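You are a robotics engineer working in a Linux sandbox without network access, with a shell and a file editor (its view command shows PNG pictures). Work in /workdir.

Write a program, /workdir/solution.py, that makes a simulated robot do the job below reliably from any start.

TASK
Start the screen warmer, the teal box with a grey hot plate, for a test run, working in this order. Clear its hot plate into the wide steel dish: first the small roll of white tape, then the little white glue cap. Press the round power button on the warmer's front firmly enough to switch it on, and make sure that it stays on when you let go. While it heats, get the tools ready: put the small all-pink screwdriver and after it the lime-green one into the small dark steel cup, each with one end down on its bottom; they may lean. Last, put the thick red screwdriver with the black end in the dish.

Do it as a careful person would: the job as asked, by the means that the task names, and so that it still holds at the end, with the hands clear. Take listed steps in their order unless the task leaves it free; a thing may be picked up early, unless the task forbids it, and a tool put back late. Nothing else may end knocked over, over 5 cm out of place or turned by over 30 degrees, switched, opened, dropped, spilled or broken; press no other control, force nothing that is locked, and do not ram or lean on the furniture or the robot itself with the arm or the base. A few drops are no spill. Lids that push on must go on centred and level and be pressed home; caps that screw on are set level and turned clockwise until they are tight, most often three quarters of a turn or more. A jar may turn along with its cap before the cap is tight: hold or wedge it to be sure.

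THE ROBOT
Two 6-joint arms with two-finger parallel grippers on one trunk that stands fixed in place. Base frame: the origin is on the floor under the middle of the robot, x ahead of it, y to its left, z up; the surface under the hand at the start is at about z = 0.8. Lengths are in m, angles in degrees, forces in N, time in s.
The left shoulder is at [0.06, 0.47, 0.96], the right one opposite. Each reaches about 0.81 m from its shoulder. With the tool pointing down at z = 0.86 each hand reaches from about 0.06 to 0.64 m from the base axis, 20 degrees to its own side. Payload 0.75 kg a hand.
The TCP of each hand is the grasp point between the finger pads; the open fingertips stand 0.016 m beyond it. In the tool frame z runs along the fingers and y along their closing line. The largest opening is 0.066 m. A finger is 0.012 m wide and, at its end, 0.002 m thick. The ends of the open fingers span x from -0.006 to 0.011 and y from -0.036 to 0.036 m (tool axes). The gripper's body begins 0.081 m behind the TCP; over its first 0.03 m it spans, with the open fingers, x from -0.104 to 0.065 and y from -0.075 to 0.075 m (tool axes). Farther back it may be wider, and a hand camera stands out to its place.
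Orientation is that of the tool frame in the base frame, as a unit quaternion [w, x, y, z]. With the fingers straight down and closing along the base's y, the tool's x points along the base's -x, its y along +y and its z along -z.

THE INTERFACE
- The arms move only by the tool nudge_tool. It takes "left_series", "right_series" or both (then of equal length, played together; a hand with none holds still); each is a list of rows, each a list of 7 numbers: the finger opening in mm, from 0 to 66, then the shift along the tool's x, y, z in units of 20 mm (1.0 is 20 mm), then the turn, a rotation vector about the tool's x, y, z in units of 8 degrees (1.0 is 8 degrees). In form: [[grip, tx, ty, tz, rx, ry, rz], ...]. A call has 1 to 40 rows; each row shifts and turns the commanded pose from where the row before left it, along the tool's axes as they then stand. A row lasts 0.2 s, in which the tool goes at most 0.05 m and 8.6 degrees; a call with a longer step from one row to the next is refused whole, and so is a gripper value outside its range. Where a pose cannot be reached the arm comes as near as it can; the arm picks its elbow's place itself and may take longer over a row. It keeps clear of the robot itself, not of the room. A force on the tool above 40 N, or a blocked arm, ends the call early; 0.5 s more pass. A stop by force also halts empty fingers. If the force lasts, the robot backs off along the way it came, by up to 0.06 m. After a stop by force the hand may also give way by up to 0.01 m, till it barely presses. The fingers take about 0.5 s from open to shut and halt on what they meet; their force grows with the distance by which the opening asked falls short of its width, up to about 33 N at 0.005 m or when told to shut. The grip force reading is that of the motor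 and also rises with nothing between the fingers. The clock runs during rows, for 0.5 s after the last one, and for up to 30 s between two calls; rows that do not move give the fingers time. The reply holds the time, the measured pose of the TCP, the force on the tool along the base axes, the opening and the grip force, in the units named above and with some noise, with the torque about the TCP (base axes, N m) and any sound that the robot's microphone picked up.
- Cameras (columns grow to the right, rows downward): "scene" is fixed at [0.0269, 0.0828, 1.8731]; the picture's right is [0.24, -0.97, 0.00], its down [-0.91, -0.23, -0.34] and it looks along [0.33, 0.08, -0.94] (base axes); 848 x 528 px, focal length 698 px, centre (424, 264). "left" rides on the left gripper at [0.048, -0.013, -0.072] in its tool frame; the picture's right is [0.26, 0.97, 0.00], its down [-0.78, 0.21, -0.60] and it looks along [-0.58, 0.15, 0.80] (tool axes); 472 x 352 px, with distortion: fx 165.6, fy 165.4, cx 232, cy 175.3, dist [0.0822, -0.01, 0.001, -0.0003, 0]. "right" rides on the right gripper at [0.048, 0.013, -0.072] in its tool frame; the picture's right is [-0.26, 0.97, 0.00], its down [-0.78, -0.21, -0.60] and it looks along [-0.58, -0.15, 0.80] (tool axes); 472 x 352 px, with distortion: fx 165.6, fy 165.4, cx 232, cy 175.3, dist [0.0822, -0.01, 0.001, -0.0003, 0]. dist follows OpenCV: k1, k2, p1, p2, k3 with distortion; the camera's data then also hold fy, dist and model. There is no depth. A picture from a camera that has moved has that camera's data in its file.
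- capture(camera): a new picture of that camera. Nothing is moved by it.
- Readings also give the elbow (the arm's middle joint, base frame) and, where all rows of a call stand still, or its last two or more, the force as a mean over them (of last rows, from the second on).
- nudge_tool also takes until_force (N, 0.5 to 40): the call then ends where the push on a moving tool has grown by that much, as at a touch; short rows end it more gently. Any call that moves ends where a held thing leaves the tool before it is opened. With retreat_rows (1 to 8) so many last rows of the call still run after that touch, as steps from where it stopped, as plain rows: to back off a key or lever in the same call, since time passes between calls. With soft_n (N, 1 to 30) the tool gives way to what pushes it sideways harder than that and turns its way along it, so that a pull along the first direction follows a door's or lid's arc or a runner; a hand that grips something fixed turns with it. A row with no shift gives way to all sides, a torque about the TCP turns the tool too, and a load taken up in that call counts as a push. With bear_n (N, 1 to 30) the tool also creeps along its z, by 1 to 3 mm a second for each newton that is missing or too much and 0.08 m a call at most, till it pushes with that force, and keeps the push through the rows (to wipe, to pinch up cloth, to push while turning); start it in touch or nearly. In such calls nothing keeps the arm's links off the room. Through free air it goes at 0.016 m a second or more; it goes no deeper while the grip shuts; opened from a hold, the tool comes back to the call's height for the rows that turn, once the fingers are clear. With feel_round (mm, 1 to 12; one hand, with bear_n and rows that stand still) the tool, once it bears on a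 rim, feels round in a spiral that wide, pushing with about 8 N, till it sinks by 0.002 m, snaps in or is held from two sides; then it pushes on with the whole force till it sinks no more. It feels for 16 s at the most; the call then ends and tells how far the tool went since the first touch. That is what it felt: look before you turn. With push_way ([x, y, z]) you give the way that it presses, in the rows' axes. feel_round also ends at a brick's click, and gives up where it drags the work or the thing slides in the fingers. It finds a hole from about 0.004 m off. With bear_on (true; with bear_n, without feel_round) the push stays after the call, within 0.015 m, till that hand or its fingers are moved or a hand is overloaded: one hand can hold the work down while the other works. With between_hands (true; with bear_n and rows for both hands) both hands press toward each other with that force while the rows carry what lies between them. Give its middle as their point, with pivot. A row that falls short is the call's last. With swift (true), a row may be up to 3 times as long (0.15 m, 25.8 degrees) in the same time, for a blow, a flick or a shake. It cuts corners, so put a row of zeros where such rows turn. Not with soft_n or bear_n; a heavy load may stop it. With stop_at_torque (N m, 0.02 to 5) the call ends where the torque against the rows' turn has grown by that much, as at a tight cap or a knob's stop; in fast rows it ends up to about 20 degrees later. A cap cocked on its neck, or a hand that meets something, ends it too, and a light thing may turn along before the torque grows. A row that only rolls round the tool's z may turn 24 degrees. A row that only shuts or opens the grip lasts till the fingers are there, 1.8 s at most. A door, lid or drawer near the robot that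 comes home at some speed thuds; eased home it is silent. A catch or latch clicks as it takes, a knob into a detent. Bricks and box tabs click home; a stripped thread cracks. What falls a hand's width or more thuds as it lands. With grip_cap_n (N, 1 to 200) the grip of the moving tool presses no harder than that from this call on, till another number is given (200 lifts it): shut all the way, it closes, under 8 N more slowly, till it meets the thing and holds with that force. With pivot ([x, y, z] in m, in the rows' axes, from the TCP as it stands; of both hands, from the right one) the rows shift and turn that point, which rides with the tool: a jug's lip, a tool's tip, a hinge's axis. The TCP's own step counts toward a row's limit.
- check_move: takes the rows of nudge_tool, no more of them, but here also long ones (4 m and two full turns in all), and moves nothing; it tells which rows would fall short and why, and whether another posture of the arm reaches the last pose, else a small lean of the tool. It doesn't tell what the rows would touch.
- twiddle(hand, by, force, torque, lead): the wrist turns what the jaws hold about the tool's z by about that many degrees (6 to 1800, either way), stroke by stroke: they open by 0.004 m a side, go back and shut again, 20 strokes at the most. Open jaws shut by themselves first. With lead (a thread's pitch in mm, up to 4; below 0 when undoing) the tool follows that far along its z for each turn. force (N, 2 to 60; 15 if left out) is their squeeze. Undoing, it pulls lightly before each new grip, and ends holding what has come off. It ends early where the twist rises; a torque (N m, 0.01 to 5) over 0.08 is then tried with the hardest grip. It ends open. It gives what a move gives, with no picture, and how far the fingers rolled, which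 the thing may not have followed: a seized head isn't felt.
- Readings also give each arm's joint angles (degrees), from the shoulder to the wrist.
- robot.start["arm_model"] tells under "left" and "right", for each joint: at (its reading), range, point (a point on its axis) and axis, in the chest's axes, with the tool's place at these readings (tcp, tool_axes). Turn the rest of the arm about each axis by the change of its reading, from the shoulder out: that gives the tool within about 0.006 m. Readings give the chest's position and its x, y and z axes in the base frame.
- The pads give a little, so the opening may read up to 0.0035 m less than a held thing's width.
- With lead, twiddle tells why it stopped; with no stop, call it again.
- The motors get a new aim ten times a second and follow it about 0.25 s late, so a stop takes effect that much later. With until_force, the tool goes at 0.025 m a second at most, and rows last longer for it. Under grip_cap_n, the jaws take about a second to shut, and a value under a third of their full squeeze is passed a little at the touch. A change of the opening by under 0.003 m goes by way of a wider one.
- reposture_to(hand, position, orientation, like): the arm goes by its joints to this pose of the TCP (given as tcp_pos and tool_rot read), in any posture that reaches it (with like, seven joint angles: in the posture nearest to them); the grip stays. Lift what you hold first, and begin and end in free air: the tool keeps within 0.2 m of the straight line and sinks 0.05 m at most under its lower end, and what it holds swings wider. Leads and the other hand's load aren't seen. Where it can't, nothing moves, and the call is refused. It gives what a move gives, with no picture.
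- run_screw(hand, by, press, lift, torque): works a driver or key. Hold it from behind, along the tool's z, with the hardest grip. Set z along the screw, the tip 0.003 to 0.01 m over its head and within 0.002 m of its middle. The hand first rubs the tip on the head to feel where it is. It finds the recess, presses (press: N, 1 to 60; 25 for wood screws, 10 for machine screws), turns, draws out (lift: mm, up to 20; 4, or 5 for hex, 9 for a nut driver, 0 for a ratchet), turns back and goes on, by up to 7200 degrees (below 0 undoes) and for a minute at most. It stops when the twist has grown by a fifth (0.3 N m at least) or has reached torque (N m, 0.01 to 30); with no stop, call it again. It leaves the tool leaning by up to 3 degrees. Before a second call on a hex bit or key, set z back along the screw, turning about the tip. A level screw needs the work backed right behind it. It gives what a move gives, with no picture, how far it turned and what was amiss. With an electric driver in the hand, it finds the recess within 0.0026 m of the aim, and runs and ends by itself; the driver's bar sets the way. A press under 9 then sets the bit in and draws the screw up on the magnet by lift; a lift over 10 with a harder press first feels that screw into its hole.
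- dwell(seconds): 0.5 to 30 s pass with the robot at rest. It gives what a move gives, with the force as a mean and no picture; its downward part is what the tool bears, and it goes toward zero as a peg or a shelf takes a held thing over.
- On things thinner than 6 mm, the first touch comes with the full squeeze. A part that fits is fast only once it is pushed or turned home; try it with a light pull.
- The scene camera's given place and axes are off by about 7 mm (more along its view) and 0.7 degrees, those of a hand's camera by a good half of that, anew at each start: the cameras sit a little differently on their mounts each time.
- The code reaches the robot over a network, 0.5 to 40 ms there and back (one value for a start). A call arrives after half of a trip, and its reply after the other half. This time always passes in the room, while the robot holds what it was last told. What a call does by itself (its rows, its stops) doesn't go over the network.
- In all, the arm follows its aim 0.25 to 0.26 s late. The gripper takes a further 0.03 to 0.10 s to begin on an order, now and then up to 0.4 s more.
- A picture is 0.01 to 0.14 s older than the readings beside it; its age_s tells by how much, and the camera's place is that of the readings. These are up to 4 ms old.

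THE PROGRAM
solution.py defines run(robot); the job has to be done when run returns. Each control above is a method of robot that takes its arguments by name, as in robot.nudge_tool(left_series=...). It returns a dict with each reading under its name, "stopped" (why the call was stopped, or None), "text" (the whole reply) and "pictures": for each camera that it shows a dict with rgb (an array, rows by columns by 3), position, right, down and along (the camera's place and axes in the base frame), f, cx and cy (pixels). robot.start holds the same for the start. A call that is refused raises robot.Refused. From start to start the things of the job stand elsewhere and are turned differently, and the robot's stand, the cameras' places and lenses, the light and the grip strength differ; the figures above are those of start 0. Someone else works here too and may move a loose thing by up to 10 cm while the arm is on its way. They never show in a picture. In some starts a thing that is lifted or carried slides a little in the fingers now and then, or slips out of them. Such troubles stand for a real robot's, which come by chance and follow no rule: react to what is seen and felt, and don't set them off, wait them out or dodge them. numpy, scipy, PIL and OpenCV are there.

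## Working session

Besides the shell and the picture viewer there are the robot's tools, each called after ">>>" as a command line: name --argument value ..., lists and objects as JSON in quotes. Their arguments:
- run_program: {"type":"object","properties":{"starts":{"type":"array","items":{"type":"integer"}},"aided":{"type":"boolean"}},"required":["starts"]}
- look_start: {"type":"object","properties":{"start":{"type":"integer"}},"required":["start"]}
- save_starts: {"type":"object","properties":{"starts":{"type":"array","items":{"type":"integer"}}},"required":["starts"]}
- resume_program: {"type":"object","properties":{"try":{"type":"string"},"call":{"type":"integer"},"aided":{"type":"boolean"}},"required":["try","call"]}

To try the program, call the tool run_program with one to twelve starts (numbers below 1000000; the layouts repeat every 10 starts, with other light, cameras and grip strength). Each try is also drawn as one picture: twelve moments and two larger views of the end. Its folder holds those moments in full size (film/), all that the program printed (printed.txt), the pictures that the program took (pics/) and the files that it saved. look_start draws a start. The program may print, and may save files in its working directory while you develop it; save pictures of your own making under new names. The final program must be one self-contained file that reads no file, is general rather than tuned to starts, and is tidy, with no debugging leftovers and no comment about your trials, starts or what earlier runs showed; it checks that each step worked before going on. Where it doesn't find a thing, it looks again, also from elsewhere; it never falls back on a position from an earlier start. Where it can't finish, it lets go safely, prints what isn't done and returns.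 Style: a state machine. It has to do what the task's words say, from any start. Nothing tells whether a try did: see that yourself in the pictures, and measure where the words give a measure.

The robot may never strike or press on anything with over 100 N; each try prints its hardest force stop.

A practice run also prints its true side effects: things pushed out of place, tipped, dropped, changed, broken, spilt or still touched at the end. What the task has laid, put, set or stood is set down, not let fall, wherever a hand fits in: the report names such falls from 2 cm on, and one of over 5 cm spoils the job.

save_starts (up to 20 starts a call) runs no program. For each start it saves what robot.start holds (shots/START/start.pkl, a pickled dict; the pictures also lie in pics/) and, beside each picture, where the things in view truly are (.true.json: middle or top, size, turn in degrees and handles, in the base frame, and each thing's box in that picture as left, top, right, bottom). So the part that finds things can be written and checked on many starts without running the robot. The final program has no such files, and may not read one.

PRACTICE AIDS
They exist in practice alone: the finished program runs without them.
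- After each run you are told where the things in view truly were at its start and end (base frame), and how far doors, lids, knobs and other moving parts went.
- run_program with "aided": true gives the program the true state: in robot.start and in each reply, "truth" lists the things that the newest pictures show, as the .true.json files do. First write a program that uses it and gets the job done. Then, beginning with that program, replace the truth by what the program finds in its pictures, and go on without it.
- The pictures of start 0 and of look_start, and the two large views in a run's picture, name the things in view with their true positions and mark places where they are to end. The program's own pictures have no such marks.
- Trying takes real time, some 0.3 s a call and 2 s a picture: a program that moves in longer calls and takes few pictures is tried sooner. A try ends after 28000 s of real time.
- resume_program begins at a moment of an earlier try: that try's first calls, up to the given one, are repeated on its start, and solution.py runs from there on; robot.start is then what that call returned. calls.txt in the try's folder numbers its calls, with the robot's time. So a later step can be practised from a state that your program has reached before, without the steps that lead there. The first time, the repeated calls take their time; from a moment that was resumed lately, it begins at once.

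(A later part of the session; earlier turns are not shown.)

```bash
cd /workdir && cat dev/src/06_shapes.py
```

```text
# ------------------------------------------------------------------------------ shapes

# Ranges of hue (degrees), saturation and value.
COLOURS = {
    "lime": ((58, 105), (0.3, 2), (0.15, 2)),
    "orange": ((0, 28), (0.62, 2), (0.2, 2)),
    "red": ((-15, 18), (0.52, 2), (0.15, 2)),
    "pink": ((-32, 8), (0.2, 0.62), (0.3, 2)),
    "teal": ((172, 215), (0.3, 2), (0.08, 0.55)),
    "white": ((-360, 360), (-1, 0.22), (0.42, 2)),
    "black": ((-360, 360), (-1, 0.4), (-1, 0.3)),
}


def circle(radius, spacing):
    """Evenly spread outward directions for points on a circle."""
    count = int(np.clip(2 * np.pi * radius / spacing, 8, 64))
    return level(np.arange(count) * 2 * np.pi / count)


def along(start, end, spacing):
    """The middles of equal pieces of a stretch."""
    count = max(int(round(abs(end - start) / spacing)), 1)
    return start + (np.arange(count) + 0.5) * (end - start) / count


def box_distance(excess):
    """Signed distance from a box, given by how far a point lies beyond each pair of faces."""
    return np.linalg.norm(np.maximum(excess, 0), axis=-1) + np.minimum(excess.max(axis=-1), 0)


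class Shape:
    """How a thing looks: marks where pictures of it show an edge or a colour.

    A mark holds a point, a direction or weight, and the normals of the two faces of which
    one has to be turned to the camera. The origin is the thing's middle. The x axis of a
    round thing is turned to each camera, so that its outline stays at the same marks.
    """

    round = True
    slender = False
    colour = None
    probe = np.zeros(3)

    def __init__(self, name, least_merit, radius, length):
        self.name = name
        self.least_merit = least_merit
        self.radius = radius
        self.length = length
        self.size = max(radius, length / 2)
        self.marks = {}
        ring = radius * circle(radius, 30 * MM)
        self.hull = np.concatenate([ring - length / 2 * UP, ring + length / 2 * UP])

    def depth_below(self, lean):
        return self.length / 2

    def mark(self, cue, points, values, normal, other_normal=None):
        columns = (points, values, normal, normal if other_normal is None else other_normal)
        marks = np.stack(np.broadcast_arrays(*columns), axis=-2).reshape(-1, 4, 3)
        self.marks[cue] = np.concatenate([self.marks.get(cue, marks[:0]), marks])

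    def mark_ring(self, height, radius, outward, facing):
        """A circular edge between a wall that faces out (1) or in (-1) and an end face."""
        out = circle(radius, 3 * MM)
        points = radius * out + height * UP
        self.mark("edge", points, np.cross(UP, out), outward * out, facing * UP)


class Solid(Shape):
    """A solid of revolution, from its sections: (length in mm, radius in mm, colour)."""

    def __init__(self, name, least_merit, colour, sections):
        lengths, radii, colours = zip(*sections)
        super().__init__(name, least_merit, max(radii) * MM, sum(lengths) * MM)
        self.colour = colour
        self.slender = self.length > 6 * self.radius
        self.radii = np.array(radii) * MM
        self.ends = np.cumsum((0,) + lengths) * MM - self.length / 2
        middles = (self.ends[:-1] + self.ends[1:]) / 2
        self.balance = np.average(middles, weights=self.radii**2 * lengths)
        leans = 90 * DEG + span(15 * DEG, 0.25 * DEG)
        self.lying = leans[np.argmin(self.depth_below(leans) + self.balance * np.cos(leans))]
        self.spine = np.linspace(-0.5, 0.5, 12)[:, None] * self.length * UP
        front, side = np.eye(3)[:2]
        for start, end, radius, tint in zip(self.ends, self.ends[1:], self.radii, colours):
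            if radius > 2 * MM:
                outline = along(start, end, 3 * MM)[:, None, None] * UP
                self.mark("edge", outline + [radius * side, -radius * side], UP, front)
            if tint:
                middle = along(start, end, 4 * MM)[:, None, None] * UP
                inside = radius * level(np.array([-40, 0, 40]) * DEG)
                neutral = tint in ("white", "black")
                self.mark(tint, middle + inside, 2.0 if neutral else 1.0, front)
                if not neutral:
                    beside = (radius + 4 * MM) * side
                    self.mark(tint, middle + [beside, -beside], -1.5, front)
        around = np.r_[0, self.radii, 0]
        for height, below, above in zip(self.ends, around, around[1:]):
            if abs(below - above) > 1.6 * MM:
                self.mark_ring(height, max(below, above), 1, np.sign(below - above))
        self.skin = np.concatenate([
            radius * circle(radius, 7 * MM) + height * UP
            for start, end, radius in zip(self.ends, self.ends[1:], self.radii)
            for height in np.linspace(start, end, int((end - start) / (8 * MM)) + 2)
        ])

    def radius_at(self, height):
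        return self.radii[np.searchsorted(self.ends[1:-1], height)]

    def depth_below(self, lean):
        """How far the lowest point lies under the middle when the axis leans so."""
        lean = np.asarray(lean)[..., None]
        ends = np.maximum(-self.ends[:-1] * np.cos(lean), -self.ends[1:] * np.cos(lean))
        return np.max(ends + self.radii * np.abs(np.sin(lean)), axis=-1)

    def distance(self, points):
        """How far points, given in the thing's own frame, are from it."""
        height = points[..., 2]
        across = np.hypot(points[..., 0], points[..., 1]) - self.radius_at(height)
        return box_distance(np.stack([across, np.abs(height) - self.length / 2], axis=-1))


class Roll(Solid):
    """A white roll, whose upper rim gleams."""

    def __init__(self, name, least_merit, height, radius, bore):
        super().__init__(name, least_merit, "white", [(height, radius, None)])
        rim, out = (radius + bore) / 2 * MM, circle(self.radius, 4 * MM)
        self.probe = rim * np.eye(3)[1]
        for end in (-1, 1):
            face = end * self.length / 2 * UP
            self.mark_ring(face[2], bore * MM, 0, end)
            self.mark("gleam", face + rim * out, 1.0, end * UP)
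            self.mark("gleam", face + (rim - 5 * MM) * out, -0.5, end * UP)
            self.mark("gleam", face + (rim + 5 * MM) * out, -0.5, end * UP)


class Cap(Solid):
    """A white cone on a flange. The fingers take the flange, as the cone would shoot out."""

    def __init__(self, name, least_merit, height, flange, foot, top):
        sections = [(0.2 * height, flange, None)]
        sections += [(0.4 * height, radius, None) for radius in ((3 * foot + top) / 4, top)]
        super().__init__(name, least_merit, "white", sections)
        self.balance = -0.25 * self.length
        self.marks = {}
        self.probe = self.length / 2 * UP
        front, side = np.eye(3)[:2]
        for way in (side, -side):
            low, high = foot * MM * way - self.probe + 3 * MM * UP, top * MM * way + self.probe
            outline = np.linspace(low, high, 9)[1:]
            self.mark("edge", outline, unit(high - low), front)
        out = circle(top * MM, 1.5 * MM)
        self.mark("edge", top * MM * out + self.probe, np.cross(UP, out), out, UP)
        self.mark("gleam", 0.5 * top * MM * out + self.probe, 1.0, UP - 0.2 * front)
        self.mark("gleam", 2.5 * top * MM * out + self.probe, -1.5, UP - 0.2 * front)
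        out = circle(self.radius, 3 * MM)
        ring = (flange - 0.6) * MM * out - self.probe
        self.mark("edge", ring, np.cross(UP, out), out, -UP)
        self.mark("edge", ring + 3 * MM * UP, np.cross(UP, out), out + 0.6 * UP)


class Vessel(Shape):
    """A round, open vessel with a sloping wall; the measures are in mm.

    The leans, in degrees, are those at which a screwdriver may rest in it.
    """

    WALL = 1.5 * MM

    def __init__(self, name, least_merit, height, rim, floor_height, floor, leans):
        super().__init__(name, least_merit, rim * MM, height * MM)
        self.leans = np.array(leans) * DEG
        self.floor_radius = floor * MM
        self.floor = floor_height * MM - self.length / 2
        self.mark_ring(self.length / 2, self.radius, 0, 1)
        # The floor's edge shows only where the camera sees it over the near part of the rim.
        out = circle(self.floor_radius, 3 * MM)
        edge = self.floor_radius * out + self.floor * UP
        to_rim = np.sqrt(self.radius**2 - edge[:, 1:2] ** 2) - edge[:, :1]
        over_rim = to_rim * UP - (self.length / 2 - self.floor) * level(0.0)
        self.mark("edge", edge, np.cross(UP, out), over_rim)

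    def near_wall(self, pose, camera):
        """Convex pieces of the part of the wall that hides the inside from the camera."""
        out = level(np.arange(25) * 15 * DEG)
        rim = carry(pose, self.radius * out + self.length / 2 * UP)
        foot = carry(pose, self.floor_radius * out - self.length / 2 * UP)
        outside = np.cross(np.diff(rim, axis=0), (rim - foot)[1:])
        hiding = np.flatnonzero(np.sum(outside * (camera - rim[1:]), axis=1) > 0)
        return [np.vstack([rim[i : i + 2], foot[i : i + 2]]) for i in hiding]

    def distance(self, points):
        """How far points, given in the vessel's own frame, are from its wall."""
        outward = np.hypot(points[..., 0], points[..., 1]) - self.floor_radius
        upward = points[..., 2] - self.floor
        flare, rise = self.radius - self.WALL - self.floor_radius, self.length / 2 - self.floor
        share = np.clip((outward * flare + upward * rise) / (flare**2 + rise**2), -0.2, 1)
        return np.hypot(outward - share * flare, upward - share * rise) - self.WALL

    def room_inside(self, points):
        """Like distance, but negative for points that are outside and below the rim."""
        upward = (points[..., 2] - self.floor) / (self.length / 2 - self.floor)
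        wall = self.floor_radius + upward * (self.radius - self.floor_radius)
        outside = (np.hypot(points[..., 0], points[..., 1]) > wall) & (upward < 1)
        return np.where(outside, -1, 1) * self.distance(points) - 2 * self.WALL * outside


class Warmer(Shape):
    """A teal box under a grey plate. Its x axis points out of a long side."""

    round = False
    colour = "white"
    BODY = np.array([75, 110, 42]) * MM
    PLATE = np.array([70, 104, 42]) * MM
    probe = BODY * UP

    def __init__(self, name, least_merit):
        super().__init__(name, least_merit, np.hypot(*self.BODY[:2]), 2 * self.BODY[2])
        self.floor = self.BODY[2]
        self.hull = box_corners(np.outer(self.BODY, (-1, 1)))
        for out in level(np.arange(4) * np.pi / 2):
            side = np.cross(UP, out)
            reach = np.abs(side) @ self.PLATE - 8 * MM
            line = along(-reach, reach, 8 * MM)[:, None] * side
            edge = line + (out + UP) * self.PLATE
            self.mark("edge", edge, side, UP)
            self.mark("white", edge - 8 * MM * out, 1.0, UP)
            self.mark("white", edge + 5 * MM * out, -1.0, UP)
            for height in (-25 * MM, 25 * MM):
                self.mark("teal", line[::2] + out * self.BODY + height * UP, 1.0, out - 0.2 * UP)

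    def distance(self, points):
        return box_distance(np.abs(points) - self.BODY)


class Button(Shape):
    """A black disc in a grey bezel on a teal wall.

    Its z axis points out of the wall and its x axis down; the display lies to its left.
    """

    STANDOFF = 5 * MM
    DISPLAY = np.column_stack(grid(np.arange(-7, 4), np.arange(-73, -36), -5)) * MM

    def __init__(self, name, least_merit):
        super().__init__(name, least_merit, 8.5 * MM, 0.0)
        self.mark_ring(0.0, 6.5 * MM, 0, 1)
        self.mark_ring(-2 * MM, self.radius, 0, 1)
        out = circle(self.radius, 4 * MM)
        self.mark("teal", 14 * MM * out - 4 * MM * UP, 1.0, UP)
        self.mark("teal", 6 * MM * out, -1.0, UP)


WARMER = Warmer("screen warmer", 0.45)
BUTTON = Button("power button", 0.5)
DISH = Vessel("steel dish", 0.3, 42, 75.5, 14, 63, leans=(72, 80, 88, 92, 100, 108))
CUP = Vessel("steel cup", 0.29, 52, 32.5, 4, 24.5, leans=(15, 30, 45))
TAPE = Roll("tape roll", 0.35, height=14, radius=16.5, bore=14)
CAP = Cap("glue cap", 0.35, height=22, flange=6.3, foot=4.9, top=2.9)
# The screwdrivers' sections run from the tip to the rear end.
PINK = Solid("pink screwdriver", 0.38, "pink", [
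    (9.5, 1, None), (9, 2.2, None), (13, 3.6, "pink"), (16, 6.2, "pink"), (20.5, 4.7, "pink"),
    (15.5, 6.2, "pink"), (18.5, 4.7, "pink"), (8.5, 8, "pink"),
])
GREEN = Solid("lime-green screwdriver", 0.36, "lime", [
    (20, 1, None), (13.5, 4.5, None), (40.5, 6.7, "lime"), (34, 5.3, "lime"), (9.5, 10.3, "orange"),
])
RED = Solid("red screwdriver", 0.28, "red", [
    (18.5, 1.3, None), (13, 4.6, "white"), (7, 2.2, None), (6, 8.4, "white"), (20, 7.2, "red"),
    (60.5, 8.4, "red"), (4, 8.2, "white"), (9, 8.7, "black"),
])
```

```bash
cd /workdir && cat dev/src/07_see.py
```

```text
# -------------------------------------------------------------------------- perception


@functools.lru_cache(maxsize=120)
def cue_image(view, cue, blur):
    """A view's edges, as doubled angles with a length up to 1, or its likeness to a colour."""
    if blur:
        image = cv2.GaussianBlur(cue_image(view, cue, 0), None, blur)
        return image * np.float32(np.hypot(1, blur / 2)) if cue == "edge" else image
    image = cv2.GaussianBlur(view.rgb.astype(np.float32) / 255, None, 0.6)
    if cue == "edge":
        image = np.sqrt(image + 0.02)
        dx, dy = (cv2.Sobel(image, -1, *order, scale=1 / 8) for order in ((1, 0), (0, 1)))
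        xx, yy, xy = (np.mean(p, axis=2) * view.clear for p in (dx * dx, dy * dy, dx * dy))
        scale = 0.6 * (xx + yy) + cv2.GaussianBlur(xx + yy, None, 2) + 0.004**2
        return cv2.GaussianBlur(np.dstack([yy - xx, -2 * xy]) / scale[..., None], None, 0.5)
    grey = cv2.cvtColor(image, cv2.COLOR_RGB2GRAY)
    if cue == "around":
        return cv2.resize(ndimage.percentile_filter(grey[1::3, 1::3], 78, 11), grey.shape[::-1])
    if cue == "gleam":
        excess = grey / (cue_image(view, "around", 0) + 0.01) - 1
        return cue_image(view, "white", 0) * np.clip(excess / 0.1, 0, 1)
    hsv = cv2.split(cv2.cvtColor(image, cv2.COLOR_RGB2HSV))
    hsv = (np.where(hsv[0] > 270, hsv[0] - 360, hsv[0]), *hsv[1:])
    likeness = view.clear
    for values, (low, high), softness in zip(hsv, COLOURS[cue], (10, 0.15, 0.1)):
        inside = np.minimum(values - low, high - values) / softness
        likeness = likeness * np.clip(inside + 0.5, 0, 1)
    return likeness


def evidence(shape, poses, view, blur):
    """For each pose: the agreement of edges and of colours, and the share of each in view."""
    camera = np.einsum("ni,nij->nj", view.position - poses[:, :3, 3], poses[:, :3, :3])
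    if shape.round:
        spin = rotation(heading_of(camera)[:, None] * UP)
        poses = make_pose(poses[:, :3, 3], poses[:, :3, :3] @ spin)
        camera = np.einsum("ni,nij->nj", camera, spin)
    blur = blur / np.median(view.pixel_size(poses[:, :3, 3]))
    blur = 0 if blur < 0.7 else min(2 ** round(np.log2(blur)), 8)
    sums = np.zeros((3, 2, len(poses)))
    for cue, marks in shape.marks.items():
        points, values, *normals = marks.transpose(1, 0, 2)
        facing = np.maximum(*(camera @ n.T - np.sum(n * points, axis=1) for n in normals)) > 0
        if cue == "gleam":
            facing &= poses[:, 2, :3] @ normals[0].T > 0.5
        pixels = view.project(carry(poses, points))
        seen = facing * lookup(view.clear, pixels)
        found = lookup(cue_image(view, cue, blur), pixels)
        if cue == "gleam":
            # Nothing can outshine a glare, so there the outline has to do.
            seen *= lookup(cue_image(view, "around", 0), pixels) < 0.9
        if cue == "edge":
            run = view.project(carry(poses, points + 0.5 * MM * values)) - pixels
            x, y = run[..., 0], run[..., 1]
            found = (found[..., 0] * (x * x - y * y) + found[..., 1] * 2 * x * y)
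            found, weight = found / (x * x + y * y + 1e-9), np.ones(len(points))
        else:
            found, weight = found * values[:, 0], np.maximum(values[:, 0], 0)
        sums[:, int(cue != "edge")] += np.sum(found * seen, 1), seen @ weight, facing @ weight
    return sums[:2] / np.maximum(sums[2], 1)


def weigh(shape, poses, views, blur=0.0):
    """The evidence of all views together; nearer views count for more."""
    total = np.zeros((2, 2, len(poses)))
    for view in views:
        pixels = view.project(poses[:, :3, 3])
        margin = shape.size / view.pixel_size(poses[:, :3, 3])
        size = np.array(view.clear.shape[::-1]) / 2
        shown = np.flatnonzero(np.max(np.abs(pixels - size) - size, axis=1) < margin.clip(0, 200))
        for first in range(0, len(shown), 2000):
            some = shown[first : first + 2000]
            weight = MM / np.maximum(view.pixel_size(poses[some, :3, 3]), 0.7 * MM)
            total[..., some] += evidence(shape, poses[some], view, blur) * weight
    return total


def merit(shape, poses, views, blur=0.0):
    """The mean agreement, toned down where little of the thing is seen.

    In sharp pictures a colour counts only as far as the outline bears it out.
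    """
    agreement, seen = weigh(shape, poses, views, blur)
    seen += min(0.05 + 0.1 * len(views), 0.4)
    outline = agreement[0] / seen[0]
    if len(shape.marks) == 1:
        return outline
    return np.minimum(agreement.sum(axis=0) / seen.sum(axis=0), 1.0 if blur else 2 * outline)


def refine(shape, pose, views, freedom, stiffness=0.004):
    """The pose near this one that fits the views best.

    Each row of the freedom is a change of pose of about the size that is to be expected.
    """
    shares, spread = np.zeros(len(freedom)), 1.0
    for blur in (min(2.5 * MM, shape.radius / 4), 1.0 * MM, 0.0):
        def score(trials):
            poses = nudged(pose, trials @ freedom)
            return merit(shape, poses, views, blur) - stiffness * np.sum(trials**2, axis=1)

        shares, best = maximise(score, shares, spread, rounds=5, count=64)
        spread *= 0.45
    return nudged(pose, shares @ freedom), best


def resting(shape, places, heading, lean):
    """Poses in which the shape's lower end is at these places and just touches down."""
    axes = axis_axes(heading, lean)
    middle = places + axes[..., 2] * np.sign(axes[..., 2:, 2].round(6)) * shape.length / 2
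    middle[..., 2] = places[..., 2] + shape.depth_below(lean)
    return make_pose(middle, axes)


def showing_colour(shape, poses, views):
    """Those of the poses at which some view shows the shape's main colour."""
    if shape.colour is None:
        return poses
    points = carry(poses, shape.probe[None])[:, 0]
    likeness = [view.sample(cue_image(view, shape.colour, 1), points) for view in views]
    return poses[np.max(likeness, axis=0) > 0.3]


def best_match(shape, seeds, views, freedom, tries=4):
    """Refines the most promising seeds; gives the best pose and its merit."""
    if not len(seeds):
        return None, 0.0
    blur = 1.2 * MM if shape is CAP else max(2.5 * MM, shape.radius / 25)
    merits = merit(shape, seeds, views, blur)
    matches = []
    for _ in range(tries):
        seed = seeds[np.argmax(merits)]
        matches.append(refine(shape, seed, views, freedom(shape, seed)))
        apart = np.linalg.norm(seeds[:, :3, 3] - seed[:3, 3], axis=1) / shape.size
        turned = np.linalg.norm(seeds[:, :3, 2] - seed[:3, 2], axis=1)
        merits[apart + turned < 0.6] = -1
    return max(matches, key=lambda match: match[1])


def match_load(shape, tool, held, view):
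    """The pose of a held thing in the tool frame, where it has plainly slid or swivelled.

    One view says little about the pose, so the old one stands unless it is clearly worse.
    """
    freedom = np.zeros((5, 6))
    freedom[:3, :3] = tool[:3, :3].T * [[3 * MM], [MM], [2 * MM]]
    freedom[3:, 3:] = tool[:3, 1:3].T * [[3 * DEG], [DEG]]
    old, old_merit = refine(shape, tool @ held, [view], freedom / 2)
    slide, swivel = grid(span(0.3 * shape.length, 4 * MM), span(80 * DEG, 8 * DEG))
    swivel = rotation(swivel[:, None] * (0, 1, 0))
    seeds = tool @ make_pose(TIP - swivel @ TIP, swivel) @ held
    seeds = shifted(seeds, slide[:, None] * seeds[:, :3, 2])
    new, new_merit = best_match(shape, seeds, [view], lambda *_: freedom, tries=3)
    # A pose that hides behind the fingers fits easily; it has to explain more as well.
    shown = evidence(shape, np.array([old, new]), view, 0)[0].sum(axis=0)
    dbg('load', shape.name, round(old_merit, 2), round(new_merit, 2), shown, difference(np.linalg.inv(tool) @ new, held) / ([MM] * 3 + [DEG] * 3), view.index)
    _STASH.append((shape.name, tool @ held, -2, [view.index]))
    if new_merit > max(old_merit + 0.12, 0.42) and shown[1] > 1.2 * shown[0]:
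        dbg('SLID')
        return np.linalg.inv(tool) @ new
    return held


class Bench:
    """Where the things were last seen, and what room they leave."""

    LOW, HIGH = np.array([0.15, -0.85]), np.array([0.85, 0.95])

    def __init__(self):
        self.table = NOMINAL_TABLE_Z
        self.poses = {}
        self.doubted = set()
        self.first_view = None

    def knows(self, shape):
        return shape in self.poses and shape not in self.doubted

    def middle(self, shape):
        return self.poses[shape][:3, 3]

    def close_to(self, shape, pose):
        return np.linalg.norm(pose[:3, 3] - self.middle(shape)) < 0.3 * shape.length

    def local(self, shape, points):
        return (points - self.middle(shape)) @ self.poses[shape][:3, :3]

    def over(self, holder, points):
        """Tells which points are above the warmer or within a vessel's rim."""
        if holder not in self.poses:
            return np.zeros(points.shape[:-1], bool)
        flat = self.local(holder, points)[..., :2]
        if holder is WARMER:
            return np.all(np.abs(flat) < WARMER.PLATE[:2], axis=-1)
        return np.linalg.norm(flat, axis=-1) < holder.radius

    def holders(self):
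        return [holder for holder in (WARMER, DISH, CUP) if holder in self.poses]

    def holder_at(self, place):
        """The warmer or vessel that a thing at this place rests in, or None for the table."""
        return next((holder for holder in self.holders() if self.over(holder, place)), None)

    def ground(self, points):
        """The height of what a thing would rest on at these places."""
        height = np.full(points.shape[:-1], self.table)
        for holder in self.holders():
            height[self.over(holder, points)] = self.middle(holder)[2] + holder.floor
        return height

    def distance(self, points, shapes):
        """For each set of points, its least distance from these shapes, up to 0.1 m."""
        nearest = np.full(points.shape[:-2], 0.1)
        for shape in shapes:
            size = np.hypot(shape.radius, shape.length / 2)
            offset = points - self.middle(shape)
            near = np.einsum("...i,...i", offset, offset) < (size + 0.05) ** 2
            distance = np.full(near.shape, 0.1)
            distance[near] = shape.distance(self.local(shape, points[near]))
            nearest = np.minimum(nearest, distance.min(axis=-1))
        return nearest

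    def seeds(self, shape, holder, upright, centre, reach):
        """Batches of poses in which the shape might rest there, near the centre if given."""
        step = 10 * MM if shape is WARMER else 2 * MM if shape is CAP else 4 * MM
        low, high = self.LOW, self.HIGH
        if centre is not None:
            low, high = centre[:2] - reach, centre[:2] + reach
        places = Sheet(low, high, self.table, step).points.reshape(-1, 3)
        if isinstance(shape, Solid):
            places[:, 2] = self.ground(places)
            places = places[self.over(holder, places) if holder else places[:, 2] == self.table]
        headings, leans = [0.0], [0.0]
        if shape is WARMER:
            headings = np.arange(90, 270, 6) * DEG
        elif not upright:
            headings = np.arange(0, 360, 10 if shape.slender else 24) * DEG
            leans = [90 * DEG if shape.slender else shape.lying]
            if shape.slender and isinstance(holder, Vessel):
                leans = holder.leans
        for heading, lean in itertools.product(headings, leans):
            yield resting(shape, places, heading, lean)

    @staticmethod
    def freedom(shape, pose, view=None):
        """The ways in which a resting thing may differ from the pose that stands for it.

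        Given a single view, they are only those that it shows well.
        """
        shifts, turns = np.diag([3 * MM, 3 * MM, 2.5 * MM]), []
        if view is not None:
            shifts = 3 * MM * np.linalg.svd([view.position - pose[:3, 3]])[2][1:]
        leaning = lean_of(pose) > 5 * DEG
        if leaning or shape is WARMER:
            turns.append((4 if shape is WARMER or shape.slender else 12) * DEG * UP)
        if leaning and view is None:
            turns.append(4 * DEG * unit(np.cross(UP, pose[:3, 2])))
        return block_diag(shifts, np.reshape(turns, (-1, 3)))

    def unhidden(self, shape, holder, views):
        """The views with those bodies masked that would hide the shape where it rests."""
        if isinstance(shape, Vessel):
            others = [thing for thing in self.contents(shape) if thing.slender]
        elif isinstance(holder, Vessel):
            return [v.without(holder.near_wall(self.poses[holder], v.position)) for v in views]
        elif holder or shape is WARMER:
            return views
        else:
            others = self.holders()
        bodies = [carry(self.poses[other], other.hull) for other in others]
        return [view.without(bodies) for view in views]

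    def newly_there(self, poses, views):
        """Drops the poses at which the scene camera sees no change since the start."""
        points = poses[:, :3, 3]
        for view in views:
            if view.camera == "scene":
                change = cv2.blur(cv2.absdiff(view.rgb, self.first_view.rgb), (3, 3)).max(axis=2)
                seen = view.sample(view.clear * self.first_view.clear, points) > 0.9
                return poses[~seen | (view.sample(change, points) > 20)]
        return poses

    def match_on(self, shape, holder, views, centre=None, reach=0.0):
        """The best pose of the shape on this ground, and its merit.

        A small thing on its side fits more by chance, and has to fit better for that.
        """
        clear, matches = self.unhidden(shape, holder, views), []
        small = shape in (TAPE, CAP)
        for upright in (True, False) if small else (not shape.slender,):
            batches = self.seeds(shape, holder, upright, centre, reach)
            seeds = np.concatenate([showing_colour(shape, batch, clear) for batch in batches])
            if small and holder is None:
                seeds = self.newly_there(seeds, views)
            if isinstance(holder, Vessel):
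                room = holder.room_inside(self.local(holder, carry(seeds, shape.spine)))
                seeds = seeds[room.min(axis=1) > 0]
            pose, quality = best_match(shape, seeds, clear, self.freedom)
            matches.append((pose, quality - 0.1 * (small and not upright)))
        dbg_match(shape, holder, matches, views)
        return max(matches, key=lambda match: match[1])

    def match_in_place(self, shape, views):
        """The best pose of the shape close to where it was last seen, and its merit."""
        pose = self.poses[shape]
        freedom = self.freedom(shape, pose, views[0] if len(views) == 1 else None)
        views = self.unhidden(shape, self.holder_at(pose[:3, 3]), views)
        return refine(shape, pose, views, freedom)

    def match(self, shape, views, centre=None, reach=0.13):
        """A pose of the shape that fits the views, or else the best there is, and its merit.

        A loose thing is looked for on the same ground as the centre first. The place where
        it was last seen is favoured, unless that is in doubt.
        """
        expected, others = None, []
        if isinstance(shape, Solid):
            expected = None if centre is None else self.holder_at(centre)
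            others = [holder for holder in (None, *self.holders()) if holder is not expected]
        matches = [self.match_on(shape, expected, views, centre, reach)]
        if self.knows(shape):
            matches.append(self.match_in_place(shape, views))
            dbg('in place', shape.name, round(matches[1][1], 2), (matches[1][0] - self.poses[shape])[:3, 3] / MM)
            matches = [
                (pose, quality + 0.05 * self.close_to(shape, pose))
                for pose, quality in matches if pose is not None
            ]
        if centre is None or max(match[1] for match in matches) < shape.least_merit:
            matches += [self.match_on(shape, holder, views, centre, reach) for holder in others]
        return max(matches, key=lambda match: match[1])

    def contents(self, holder):
        things = [shape for shape in self.poses if isinstance(shape, Solid)]
        return [thing for thing in things if self.holder_at(self.middle(thing)) is holder]

    def settle(self, thing):
        """Brings a thing to rest on the ground, whose height is better known than its own."""
        pose, place = self.poses[thing], self.middle(thing).copy()
        lean = thing.lying if thing.slender or lean_of(pose) > 45 * DEG else 0.0
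        place[2] = self.ground(place[None])[0] + thing.depth_below(lean)
        if pose[2, 3] < place[2] + 6 * MM and not isinstance(self.holder_at(place), Vessel):
            self.poses[thing] = make_pose(place, axis_axes(heading_of(pose[:3, 2]), lean))

    def note(self, shape, pose, quality):
        """Takes the pose over if it is good enough, and else doubts the old one.

        A vessel takes its contents along.
        """
        if quality < shape.least_merit:
            self.doubted.add(shape)
            return False
        self.doubted.discard(shape)
        for thing in self.contents(shape):
            shift = (pose[:3, 3] - self.middle(shape)) * (1, 1, 0)
            self.poses[thing] = shifted(self.poses[thing], shift)
        self.poses[shape] = pose
        return True

    def update(self, shape, views, centre=None, reach=0.13):
        """Notes where the shape is if the views show it well enough; tells whether they do."""
        return self.note(shape, *self.match(shape, views, centre, reach))

    def follow(self, shape, view):
        """Brings the shape's place up to date; tells whether the view shows it still there."""
        pose, quality = self.match_in_place(shape, [view])
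        dbg('follow', shape.name, round(quality, 2), (pose - self.poses[shape])[:3, 3] / MM, view.index)
        _STASH.append((shape.name, pose, quality, [view.index]))
        return self.note(shape, pose, quality)

    def gone(self, shape, view):
        """Tells whether the view has the shape's place in plain sight, without the shape."""
        pose = self.poses[shape]
        clear = self.unhidden(shape, self.holder_at(pose[:3, 3]), [view])[0]
        if evidence(shape, pose[None], clear, 0)[1, 0, 0] < 0.6:
            return False
        quality = self.match_in_place(shape, [view])[1]
        dbg('gone?', shape.name, round(quality, 2), view.index)
        return quality < 0.85 * shape.least_merit

    def rests_in(self, thing, vessel):
        """Tells whether the thing is within the vessel, with its lowest part on the bottom."""
        skin = self.local(vessel, carry(self.poses[thing], thing.skin))
        lowest = skin[np.argmin(skin[:, 2])]
        return np.hypot(*lowest[:2]) < vessel.radius and lowest[2] < vessel.floor + 10 * MM

    def match_button(self, views):
        """The button's pose on the warmer's front, and its merit."""
        warmer = self.poses[WARMER]
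        places = np.column_stack(grid(
            WARMER.BODY[0] + Button.STANDOFF, span(0.1, 2 * MM), span(0.026, 2 * MM)
        ))
        seeds = warmer @ make_pose(places, axis_axes(0.0, 90 * DEG))
        freedom = np.hstack([seeds[0, :3, :3].T, np.zeros((3, 3))]) * [[2 * MM], [2 * MM], [MM]]
        return best_match(BUTTON, seeds, views, lambda *_: freedom)


def display_lit(button, view):
    """Tells whether bright digits show in the display that lies beside the button."""
    points = carry(button, Button.DISPLAY)
    seen = view.sample(view.clear, points) > 0.9
    if seen.mean() < 0.6:
        raise Setback("the warmer's display is hidden")
    brightness = view.sample(view.rgb, points)[seen].max(axis=1).astype(float)
    dbg('display', np.percentile(brightness, [10, 50, 90, 95]), view.index)
    dark, bright = np.percentile(brightness, (10, 90))
    return bright > dark + 70
```

```bash
cd /workdir && cat dev/src/08_plan.py
```

```text
# ---------------------------------------------------------------------------- planning

PAD_X = 3 * MM
CLUTTER = 15 * MM
HIGH_LEVEL = 0.22
HOVER = 55 * MM
GRASP_GAP = 14 * MM
RELEASE_GAP = 8 * MM
MOST_COST = 6.0


@dataclass
class Load:
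    """A thing in the fingers, its pose in the tool frame, and the tool's as it was taken."""

    shape: Solid
    pose: np.ndarray
    taken_at: np.ndarray
    setbacks: int = 0


def shortfall(room, wanted):
    """Zero with as much room as is wanted, one with none, and more beyond that."""
    return np.maximum(1 - room / wanted, 0) ** 2


def backed(pose, distance):
    """The tool's pose after drawing back along the fingers."""
    return shifted(pose, -distance * pose[..., :3, 2])


@functools.lru_cache(maxsize=32)
def hand_skin(opening):
    """Points on the fingertips, on the rest of the fingers, and on the hand's body."""
    heights, widths, thickness = (np.array(c)[::-1] for c in zip(*FINGER_SECTIONS))
    z = FINGERTIP - np.array([0, 4, 8, 13, 18, 23, 28, 34, 41, 48, 55, 62, 72, 84]) * MM
    low, high, thick = (np.interp(z, heights, v) for v in (*widths.T, thickness))
    fingers = np.concatenate([
        np.column_stack([low + share * (high - low), sign * (opening / 2 + out * thick), z])
        for share, out in ((0, 0), (1, 0), (0, 1), (0.5, 1), (1, 1))
        for sign in (-1, 1)
    ])
    body = np.concatenate([
        box_corners([np.linspace(a, b, int((b - a) / gap) + 2) for a, b in box])
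        for box, gap in zip(HAND_BOXES, (0.03, 0.015, 0.04, 0.1))
    ])
    tips = fingers[:, 2] > FINGERTIP - 10 * MM
    return fingers[tips], fingers[~tips], body


def grip_width(shape, height):
    """The widest that the thing is between pads that are set at this height on its axis."""
    return 2 * np.max(shape.radius_at(np.add.outer(height, span(4 * MM, 2 * MM))), axis=-1)


class Planner:
    """Finds poses and paths for one arm among the things on the bench."""

    def __init__(self, arm, bench):
        self.arm = arm
        self.chain = arm.chain
        self.bench = bench

    def others(self, *shapes):
        return [shape for shape in self.bench.poses if shape not in shapes]

    def reaches(self, shape):
        return np.linalg.norm((self.bench.middle(shape) - self.chain.shoulder)[:2]) < 0.76

    def strain(self, poses):
        """The cost of poses near the arm's limits, or with a hand that doesn't point down."""
        joints = self.chain.inverse(poses) - self.arm.offsets
        tilt = np.pi - lean_of(poses)
        cost = 2 * shortfall(self.chain.margin(joints) - 2 * DEG, 7 * DEG)
        cost += 2 * shortfall(self.chain.bend(joints) - 27 * DEG, EASY_BEND - 27 * DEG)
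        cost += shortfall(85 * DEG - tilt, 30 * DEG)
        return np.max(cost + 0.03 * (tilt**2 + 0.3 * joints[..., 3] ** 2), axis=-1)

    def room(self, poses, opening, without=None):
        """How much room the hand has at each pose; the fingertips may be near the ground."""
        bench, shapes = self.bench, self.others(without)
        tips, fingers, body = (carry(poses, skin) for skin in hand_skin(round(opening, 3)))
        return np.min([
            bench.distance(tips, self.others(without, WARMER)),
            bench.distance(fingers, shapes),
            bench.distance(body, shapes) - 4 * MM,
            body[..., 2].min(axis=-1) - bench.table - CLUTTER,
        ], axis=0)

    def crowding(self, poses, opening, without=None, wanted=9 * MM):
        return 2 * shortfall(self.room(poses, opening, without).min(axis=-1), wanted)

    def free_room(self, poses, opening):
        """How far the hand and its load are from the things and from the table's clutter."""
        arm = self.arm
        skin = list(hand_skin(round(opening, 3)))
        if arm.load:
            skin.append(carry(arm.load.pose, arm.load.shape.skin))
        points = carry(poses, np.concatenate(skin))
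        above = points[..., 2].min(axis=-1) - self.bench.table - CLUTTER
        return np.minimum(above, self.bench.distance(points, self.others()))

    @staticmethod
    def choose(rough, fine, bounds, start=None):
        """The values within the bounds at which both costs together are least, and that sum.

        The rough cost is cheap, and sifts many random trials before the fine one is taken.
        """
        low, high = np.transpose(bounds)

        def score(shares):
            values = low + np.clip(shares, 0, 1) * (high - low)
            outside = np.sum(np.abs(shares - np.clip(shares, 0, 1)), axis=1)
            return -(rough(values) + fine(values) + outside)

        shares = np.random.default_rng(0).random((500 * len(low) ** 2, len(low)))
        shares = shares[np.argsort(rough(low + shares * (high - low)))[: 100 * len(low)]]
        starts = list(shares[np.argsort(-score(shares))[: len(low)]])
        if start is not None:
            starts.append((start - low) / np.maximum(high - low, 1e-9))
        for spread, rounds, kept in ((0.07, 1, 3), (0.03, 2, 1)):
            climbs = [maximise(score, s, spread, rounds * len(low), count=48) for s in starts]
            climbs.sort(key=lambda climb: -climb[1])
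            starts = [shares for shares, _ in climbs[:kept]]
        shares, best = climbs[0]
        return low + np.clip(shares, 0, 1) * (high - low), -best

    def route(self, goal, high):
        """Sets of joint angles that lead up, across and down to the goal.

        A high route clears whatever may stand on the bench, a low one the known things.
        """
        ends = np.array([self.arm.pose, goal])
        first, last = self.arm.joints, self.chain.inverse(goal)
        bends = np.minimum(self.chain.bend(np.array([first, last])), EASY_BEND)
        lowest = ends[:, 2, 3].min()
        if high:
            lowest = self.bench.table + HIGH_LEVEL + FINGERTIP
        routes = []
        for height in lowest + np.array([0, 0.03, 0.06, 0.1, 0.15]):
            raised = shifted(ends, np.maximum(height - ends[:, 2:3, 3], 0) * UP)
            raised = self.chain.drawn_in(raised, bends)
            limits = self.chain.limits + np.outer((1, 0.5, 3, 1, 3, 1), (6 * DEG, -6 * DEG))
            waypoints = np.array([*np.clip(self.chain.inverse(raised), *limits.T), last])
            poses = self.chain.forward(joint_path([first, *waypoints], 16))
            room = self.free_room(poses, self.arm.opening)
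            # Close to either end, the route need not have more room than that end has.
            apart = np.linalg.norm(poses[:, None, :3, 3] - ends[:, :3, 3], axis=2)
            wanted = np.min(np.minimum(room[[0, -1]] - 3 * MM + 0.25 * apart, 0.035), axis=1)
            routes.append((min(np.min(room - wanted), 0), waypoints))
            if routes[-1][0] == 0:
                break
        spare, waypoints = max(routes, key=lambda route: route[0])
        if spare < -0.02:
            raise Setback(f"no clear way for the {self.arm.side} arm")
        return waypoints

    def viewpoint(self, target, distance, sight):
        """A pose from which the hand camera sees the target, about along this sight line."""
        camera = HAND_CAMERA - (0, 0.013 * self.arm.outward, 0)
        # The line of sight passes the fingertips, and stays beside what they hold.
        ahead = unit([-0.2, (-0.3 if self.arm.load else 0.12) * self.arm.outward, 1])

        def poses(values):
            axes = tool_axes(values[:, 0], values[:, 1])
            offset = np.einsum("nij,nj->ni", axes, camera + values[:, 2:] * ahead)
            return make_pose(target - offset, axes)

        def rough(values):
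            pose = poses(values)
            askew = np.sum((pose[:, :3, :3] @ ahead - sight) ** 2, axis=1)
            return self.strain(pose[:, None]) + 2 * askew + (values[:, 2] / distance - 1) ** 2

        def fine(values):
            opening = self.arm.opening if self.arm.load else FULL_OPENING
            way_down = np.stack([shifted(poses(values), h * UP) for h in (0, 0.04, 0.08)], axis=1)
            return 3 * shortfall(self.free_room(way_down, opening).min(axis=1), 0.035)

        bounds = [(-np.pi, np.pi), (-40 * DEG, 60 * DEG), (distance, distance + 0.15)]
        values, cost = self.choose(rough, fine, bounds)
        return poses(values[None])[0], cost

    def press(self, button):
        """A pose that has the shut fingertips on the button."""
        def poses(values):
            axes = tool_axes(heading_of(-button[:3, 2]) + values[:, 0], values[:, 1])
            pose = make_pose(button[:3, 3] - axes @ TIP, axes)
            return np.stack([shifted(pose, d * button[:3, 2]) for d in (0.0, 0.03)], axis=1)

        values, cost = self.choose(
            lambda values: self.strain(poses(values)) + values[:, 0] ** 2,
            lambda values: self.crowding(poses(values), 0.0, wanted=12 * MM),
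            np.array([(-30, 30), (35, 65)]) * DEG,
        )
        return poses(values[None])[0, 0], cost


class Transfer:
    """How an arm takes a thing and sets it into a vessel.

    A grasp is given by the pads' height on the thing's axis, the fingers' angle to that
    axis and their roll about it; with a flip the hand is turned half round. A placement
    is given by the place of the thing's lower end in the vessel, the heading and lean of
    its axis, and the hand's roll about it.
    """

    def __init__(self, planner, thing, vessel, flip):
        self.planner = planner
        self.bench = planner.bench
        self.thing = thing
        self.vessel = vessel
        self.flip = rotation(flip * np.pi * UP)
        self.grasp = self.placement = None
        self.upright = not thing.slender and lean_of(self.bench.poses[thing]) < 45 * DEG

    def grasp_bounds(self):
        heights = self.thing.balance + np.array([-0.18, 0.18]) * self.thing.length
        angles, rolls = ((0, 60), (-180, 180)) if self.upright else ((35, 145), (-40, 40))
        return np.array([heights, np.multiply(angles, DEG), np.multiply(rolls, DEG)])

    def placement_bounds(self):
        leans, rolls = ((0, 0), (0, 0)) if self.upright else ((90, 100), (-60, 60))
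        if self.thing.slender:
            leans = (10, 50) if self.vessel is CUP else (92, 108)
        floor = (-self.vessel.floor_radius, self.vessel.floor_radius)
        return np.vstack([floor, floor, np.array([(-180, 180), leans, rolls]) * DEG])

    def opening(self, gap):
        return float(grip_width(self.thing, self.thing.balance)) + gap

    def grasp_poses(self, grasps):
        """Tool poses that reach as far round the thing as the ground under it allows."""
        thing, pose = self.thing, self.bench.poses[self.thing]
        height, angle, roll = grasps.T
        axes = pose[:3, :3] @ tool_axes(roll, angle) @ self.flip
        tool = make_pose(carry(pose, height[:, None] * UP) - axes @ (PAD_X, 0, FINGERTIP), axes)
        tips = carry(tool, hand_skin(round(self.opening(GRASP_GAP), 3))[0])
        spare = tips[..., 2].min(axis=1) - carry(pose, thing.skin)[:, 2].min() - 2.5 * MM
        depth = np.minimum(spare / np.maximum(-axes[:, 2, 2], 0.3), min(thing.radius, 9 * MM))
        return backed(tool, -depth[:, None]), depth

    def grasp_pose(self):
        return self.grasp_poses(self.grasp[None])[0][0]

    def held(self, tools, grasps):
        """The thing's poses in the tool frame, rolled so that their y axes lie along the tool's."""
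        pose = self.bench.poses[self.thing] @ make_pose(np.zeros(3), rotation(grasps[:, 2:] * UP))
        return np.linalg.inv(tools) @ pose

    def placed(self, placements):
        """The thing's poses from where it is set down up to where it enters the vessel."""
        vessel, (heading, lean, roll) = self.vessel, placements[:, 2:].T
        floor = vessel.floor + 2 * MM
        offset = np.column_stack([placements[:, :2], np.full(len(placements), floor)])
        pose = resting(self.thing, self.bench.middle(vessel) + offset, heading, lean)
        pose = pose @ make_pose(np.zeros(3), rotation(roll[:, None] * UP))
        entry = (vessel.length / 2 - vessel.floor + 25 * MM) * UP
        if vessel is CUP:
            entry = entry - offset * (1, 1, 0)
        return np.stack([shifted(pose, s * entry) for s in (0, 0.25, 0.6, 1)], axis=1)

    def place_stops(self, placements, held):
        """The tool's poses from where it lets go up to the vessel's mouth, then two on its way out.

        The fingers leave the cup along their own line, lest they lift what stands in it.
        """
        tools = self.placed(placements) @ np.linalg.inv(held)[..., None, :, :]
        way_out = unit(UP * (1.0 if self.vessel is DISH else 0.15) - tools[:, :1, :3, 2])
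        return np.hstack([tools, *(shifted(tools[:, :1], d * way_out) for d in (0.025, 0.05))])

    def stops(self, held):
        return self.place_stops(self.placement[None], held)[0]

    def wall_room(self, points):
        return self.vessel.room_inside(self.bench.local(self.vessel, points)).min(axis=-1)

    def rough_placing(self, placements, held):
        thing, vessel = self.thing, self.vessel
        pose = self.placed(placements)[:, 0]
        spine = carry(pose, thing.spine)
        cost = shortfall(self.wall_room(spine), 6 * MM) + 0.3 * placements[:, 4] ** 2
        cost += self.planner.strain(self.place_stops(placements, held)[:, [0, 3]])
        dish = self.bench.middle(DISH)
        if not thing.slender:
            # Small things keep to one half of the dish and leave the other to a long one.
            sideways = np.cross(UP, unit(dish - self.planner.chain.shoulder))
            return cost + 1.5 * shortfall(placements[:, :2] @ sideways[:2], thing.radius + 0.025)
        if vessel is CUP:
            # A lean to the front suits both arms, but must not bar the way to the dish.
            cost += 0.15 * (1 - np.cos(placements[:, 2]))
            cost += shortfall(np.linalg.norm((spine[:, -1] - dish)[:, :2], axis=1) - 0.12, 0.1)
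        else:
            cost += np.sum((pose[:, :2, 3] - dish[:2]) ** 2, axis=1) / 0.04**2
        # The lower the thing's weight is let go of, the less it has left to fall.
        rise = (pose[:, 2, 3] + thing.balance * pose[:, 2, 2]) - self.bench.middle(vessel)[2]
        return cost + 30 * (rise - vessel.floor - (0.05 if vessel is CUP else 0.02))

    def fine_placing(self, placements, held):
        bench, thing, vessel = self.bench, self.thing, self.vessel
        others = self.planner.others(thing, vessel)
        skin = carry(self.placed(placements), thing.skin)
        cost = 2 * shortfall(self.wall_room(skin[:, :3]).min(axis=1), 6 * MM)
        # Nothing else may be in its way, nor under it, where it could come to rest on it.
        floor = bench.middle(vessel)[2] + vessel.floor
        sunk = [skin[:, :1] - s * (skin[:, :1, :, 2:] - floor) * UP for s in (0.2, 0.4, 0.6, 0.8)]
        apart = bench.distance(np.concatenate([skin, *sunk], axis=1), others).min(axis=1)
        stops = self.place_stops(placements, held)
        opening = self.opening(RELEASE_GAP)
        cost += self.planner.crowding(stops, opening, thing)
        tips = carry(stops[:, 0], hand_skin(round(opening, 3))[0])
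        cost += 2 * shortfall(tips[..., 2].min(axis=1) - floor + 2.7 * MM, 3 * MM)
        return cost + 1.5 * shortfall(apart, 6 * MM)

    def plan(self):
        """Chooses the grasp and the placement together; gives their cost."""
        thing, planner = self.thing, self.planner

        def rough(values):
            tools, depth = self.grasp_poses(values[:, :3])
            cost = planner.strain(np.stack([tools, backed(tools, HOVER)], axis=1))
            cost += 2 * shortfall(depth, min(thing.radius, 7 * MM)) + 3 * tools[:, 2, 1] ** 2
            cost += 3 * ((values[:, 0] - thing.balance) / thing.length) ** 2
            # The hand camera should see a long thing from the side.
            end_on = tools[:, :3, :3] @ unit(TIP - HAND_CAMERA) @ self.bench.poses[thing][:3, 2]
            cost += 0.4 * thing.slender * end_on**4
            return cost + self.rough_placing(values[:, 3:], self.held(tools, values[:, :3]))

        def fine(values):
            tools = self.grasp_poses(values[:, :3])[0]
            stops = np.stack([backed(tools, s * HOVER) for s in (0, 0.4, 1)], axis=1)
            cost = planner.crowding(stops, self.opening(GRASP_GAP), thing)
            return cost + self.fine_placing(values[:, 3:], self.held(tools, values[:, :3]))

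        bounds = np.vstack([self.grasp_bounds(), self.placement_bounds()])
        values, cost = planner.choose(rough, fine, bounds)
        self.grasp, self.placement = values[:3], values[3:]
        return cost

    def placing_cost(self, held):
        placement = self.placement[None]
        return (self.rough_placing(placement, held) + self.fine_placing(placement, held))[0]

    def replan(self, held):
        """Chooses the placement anew for the thing as it sits in the hand; gives its cost."""
        self.placement, cost = self.planner.choose(
            lambda values: self.rough_placing(values, held),
            lambda values: self.fine_placing(values, held),
            self.placement_bounds(), start=self.placement,
        )
        return cost
```

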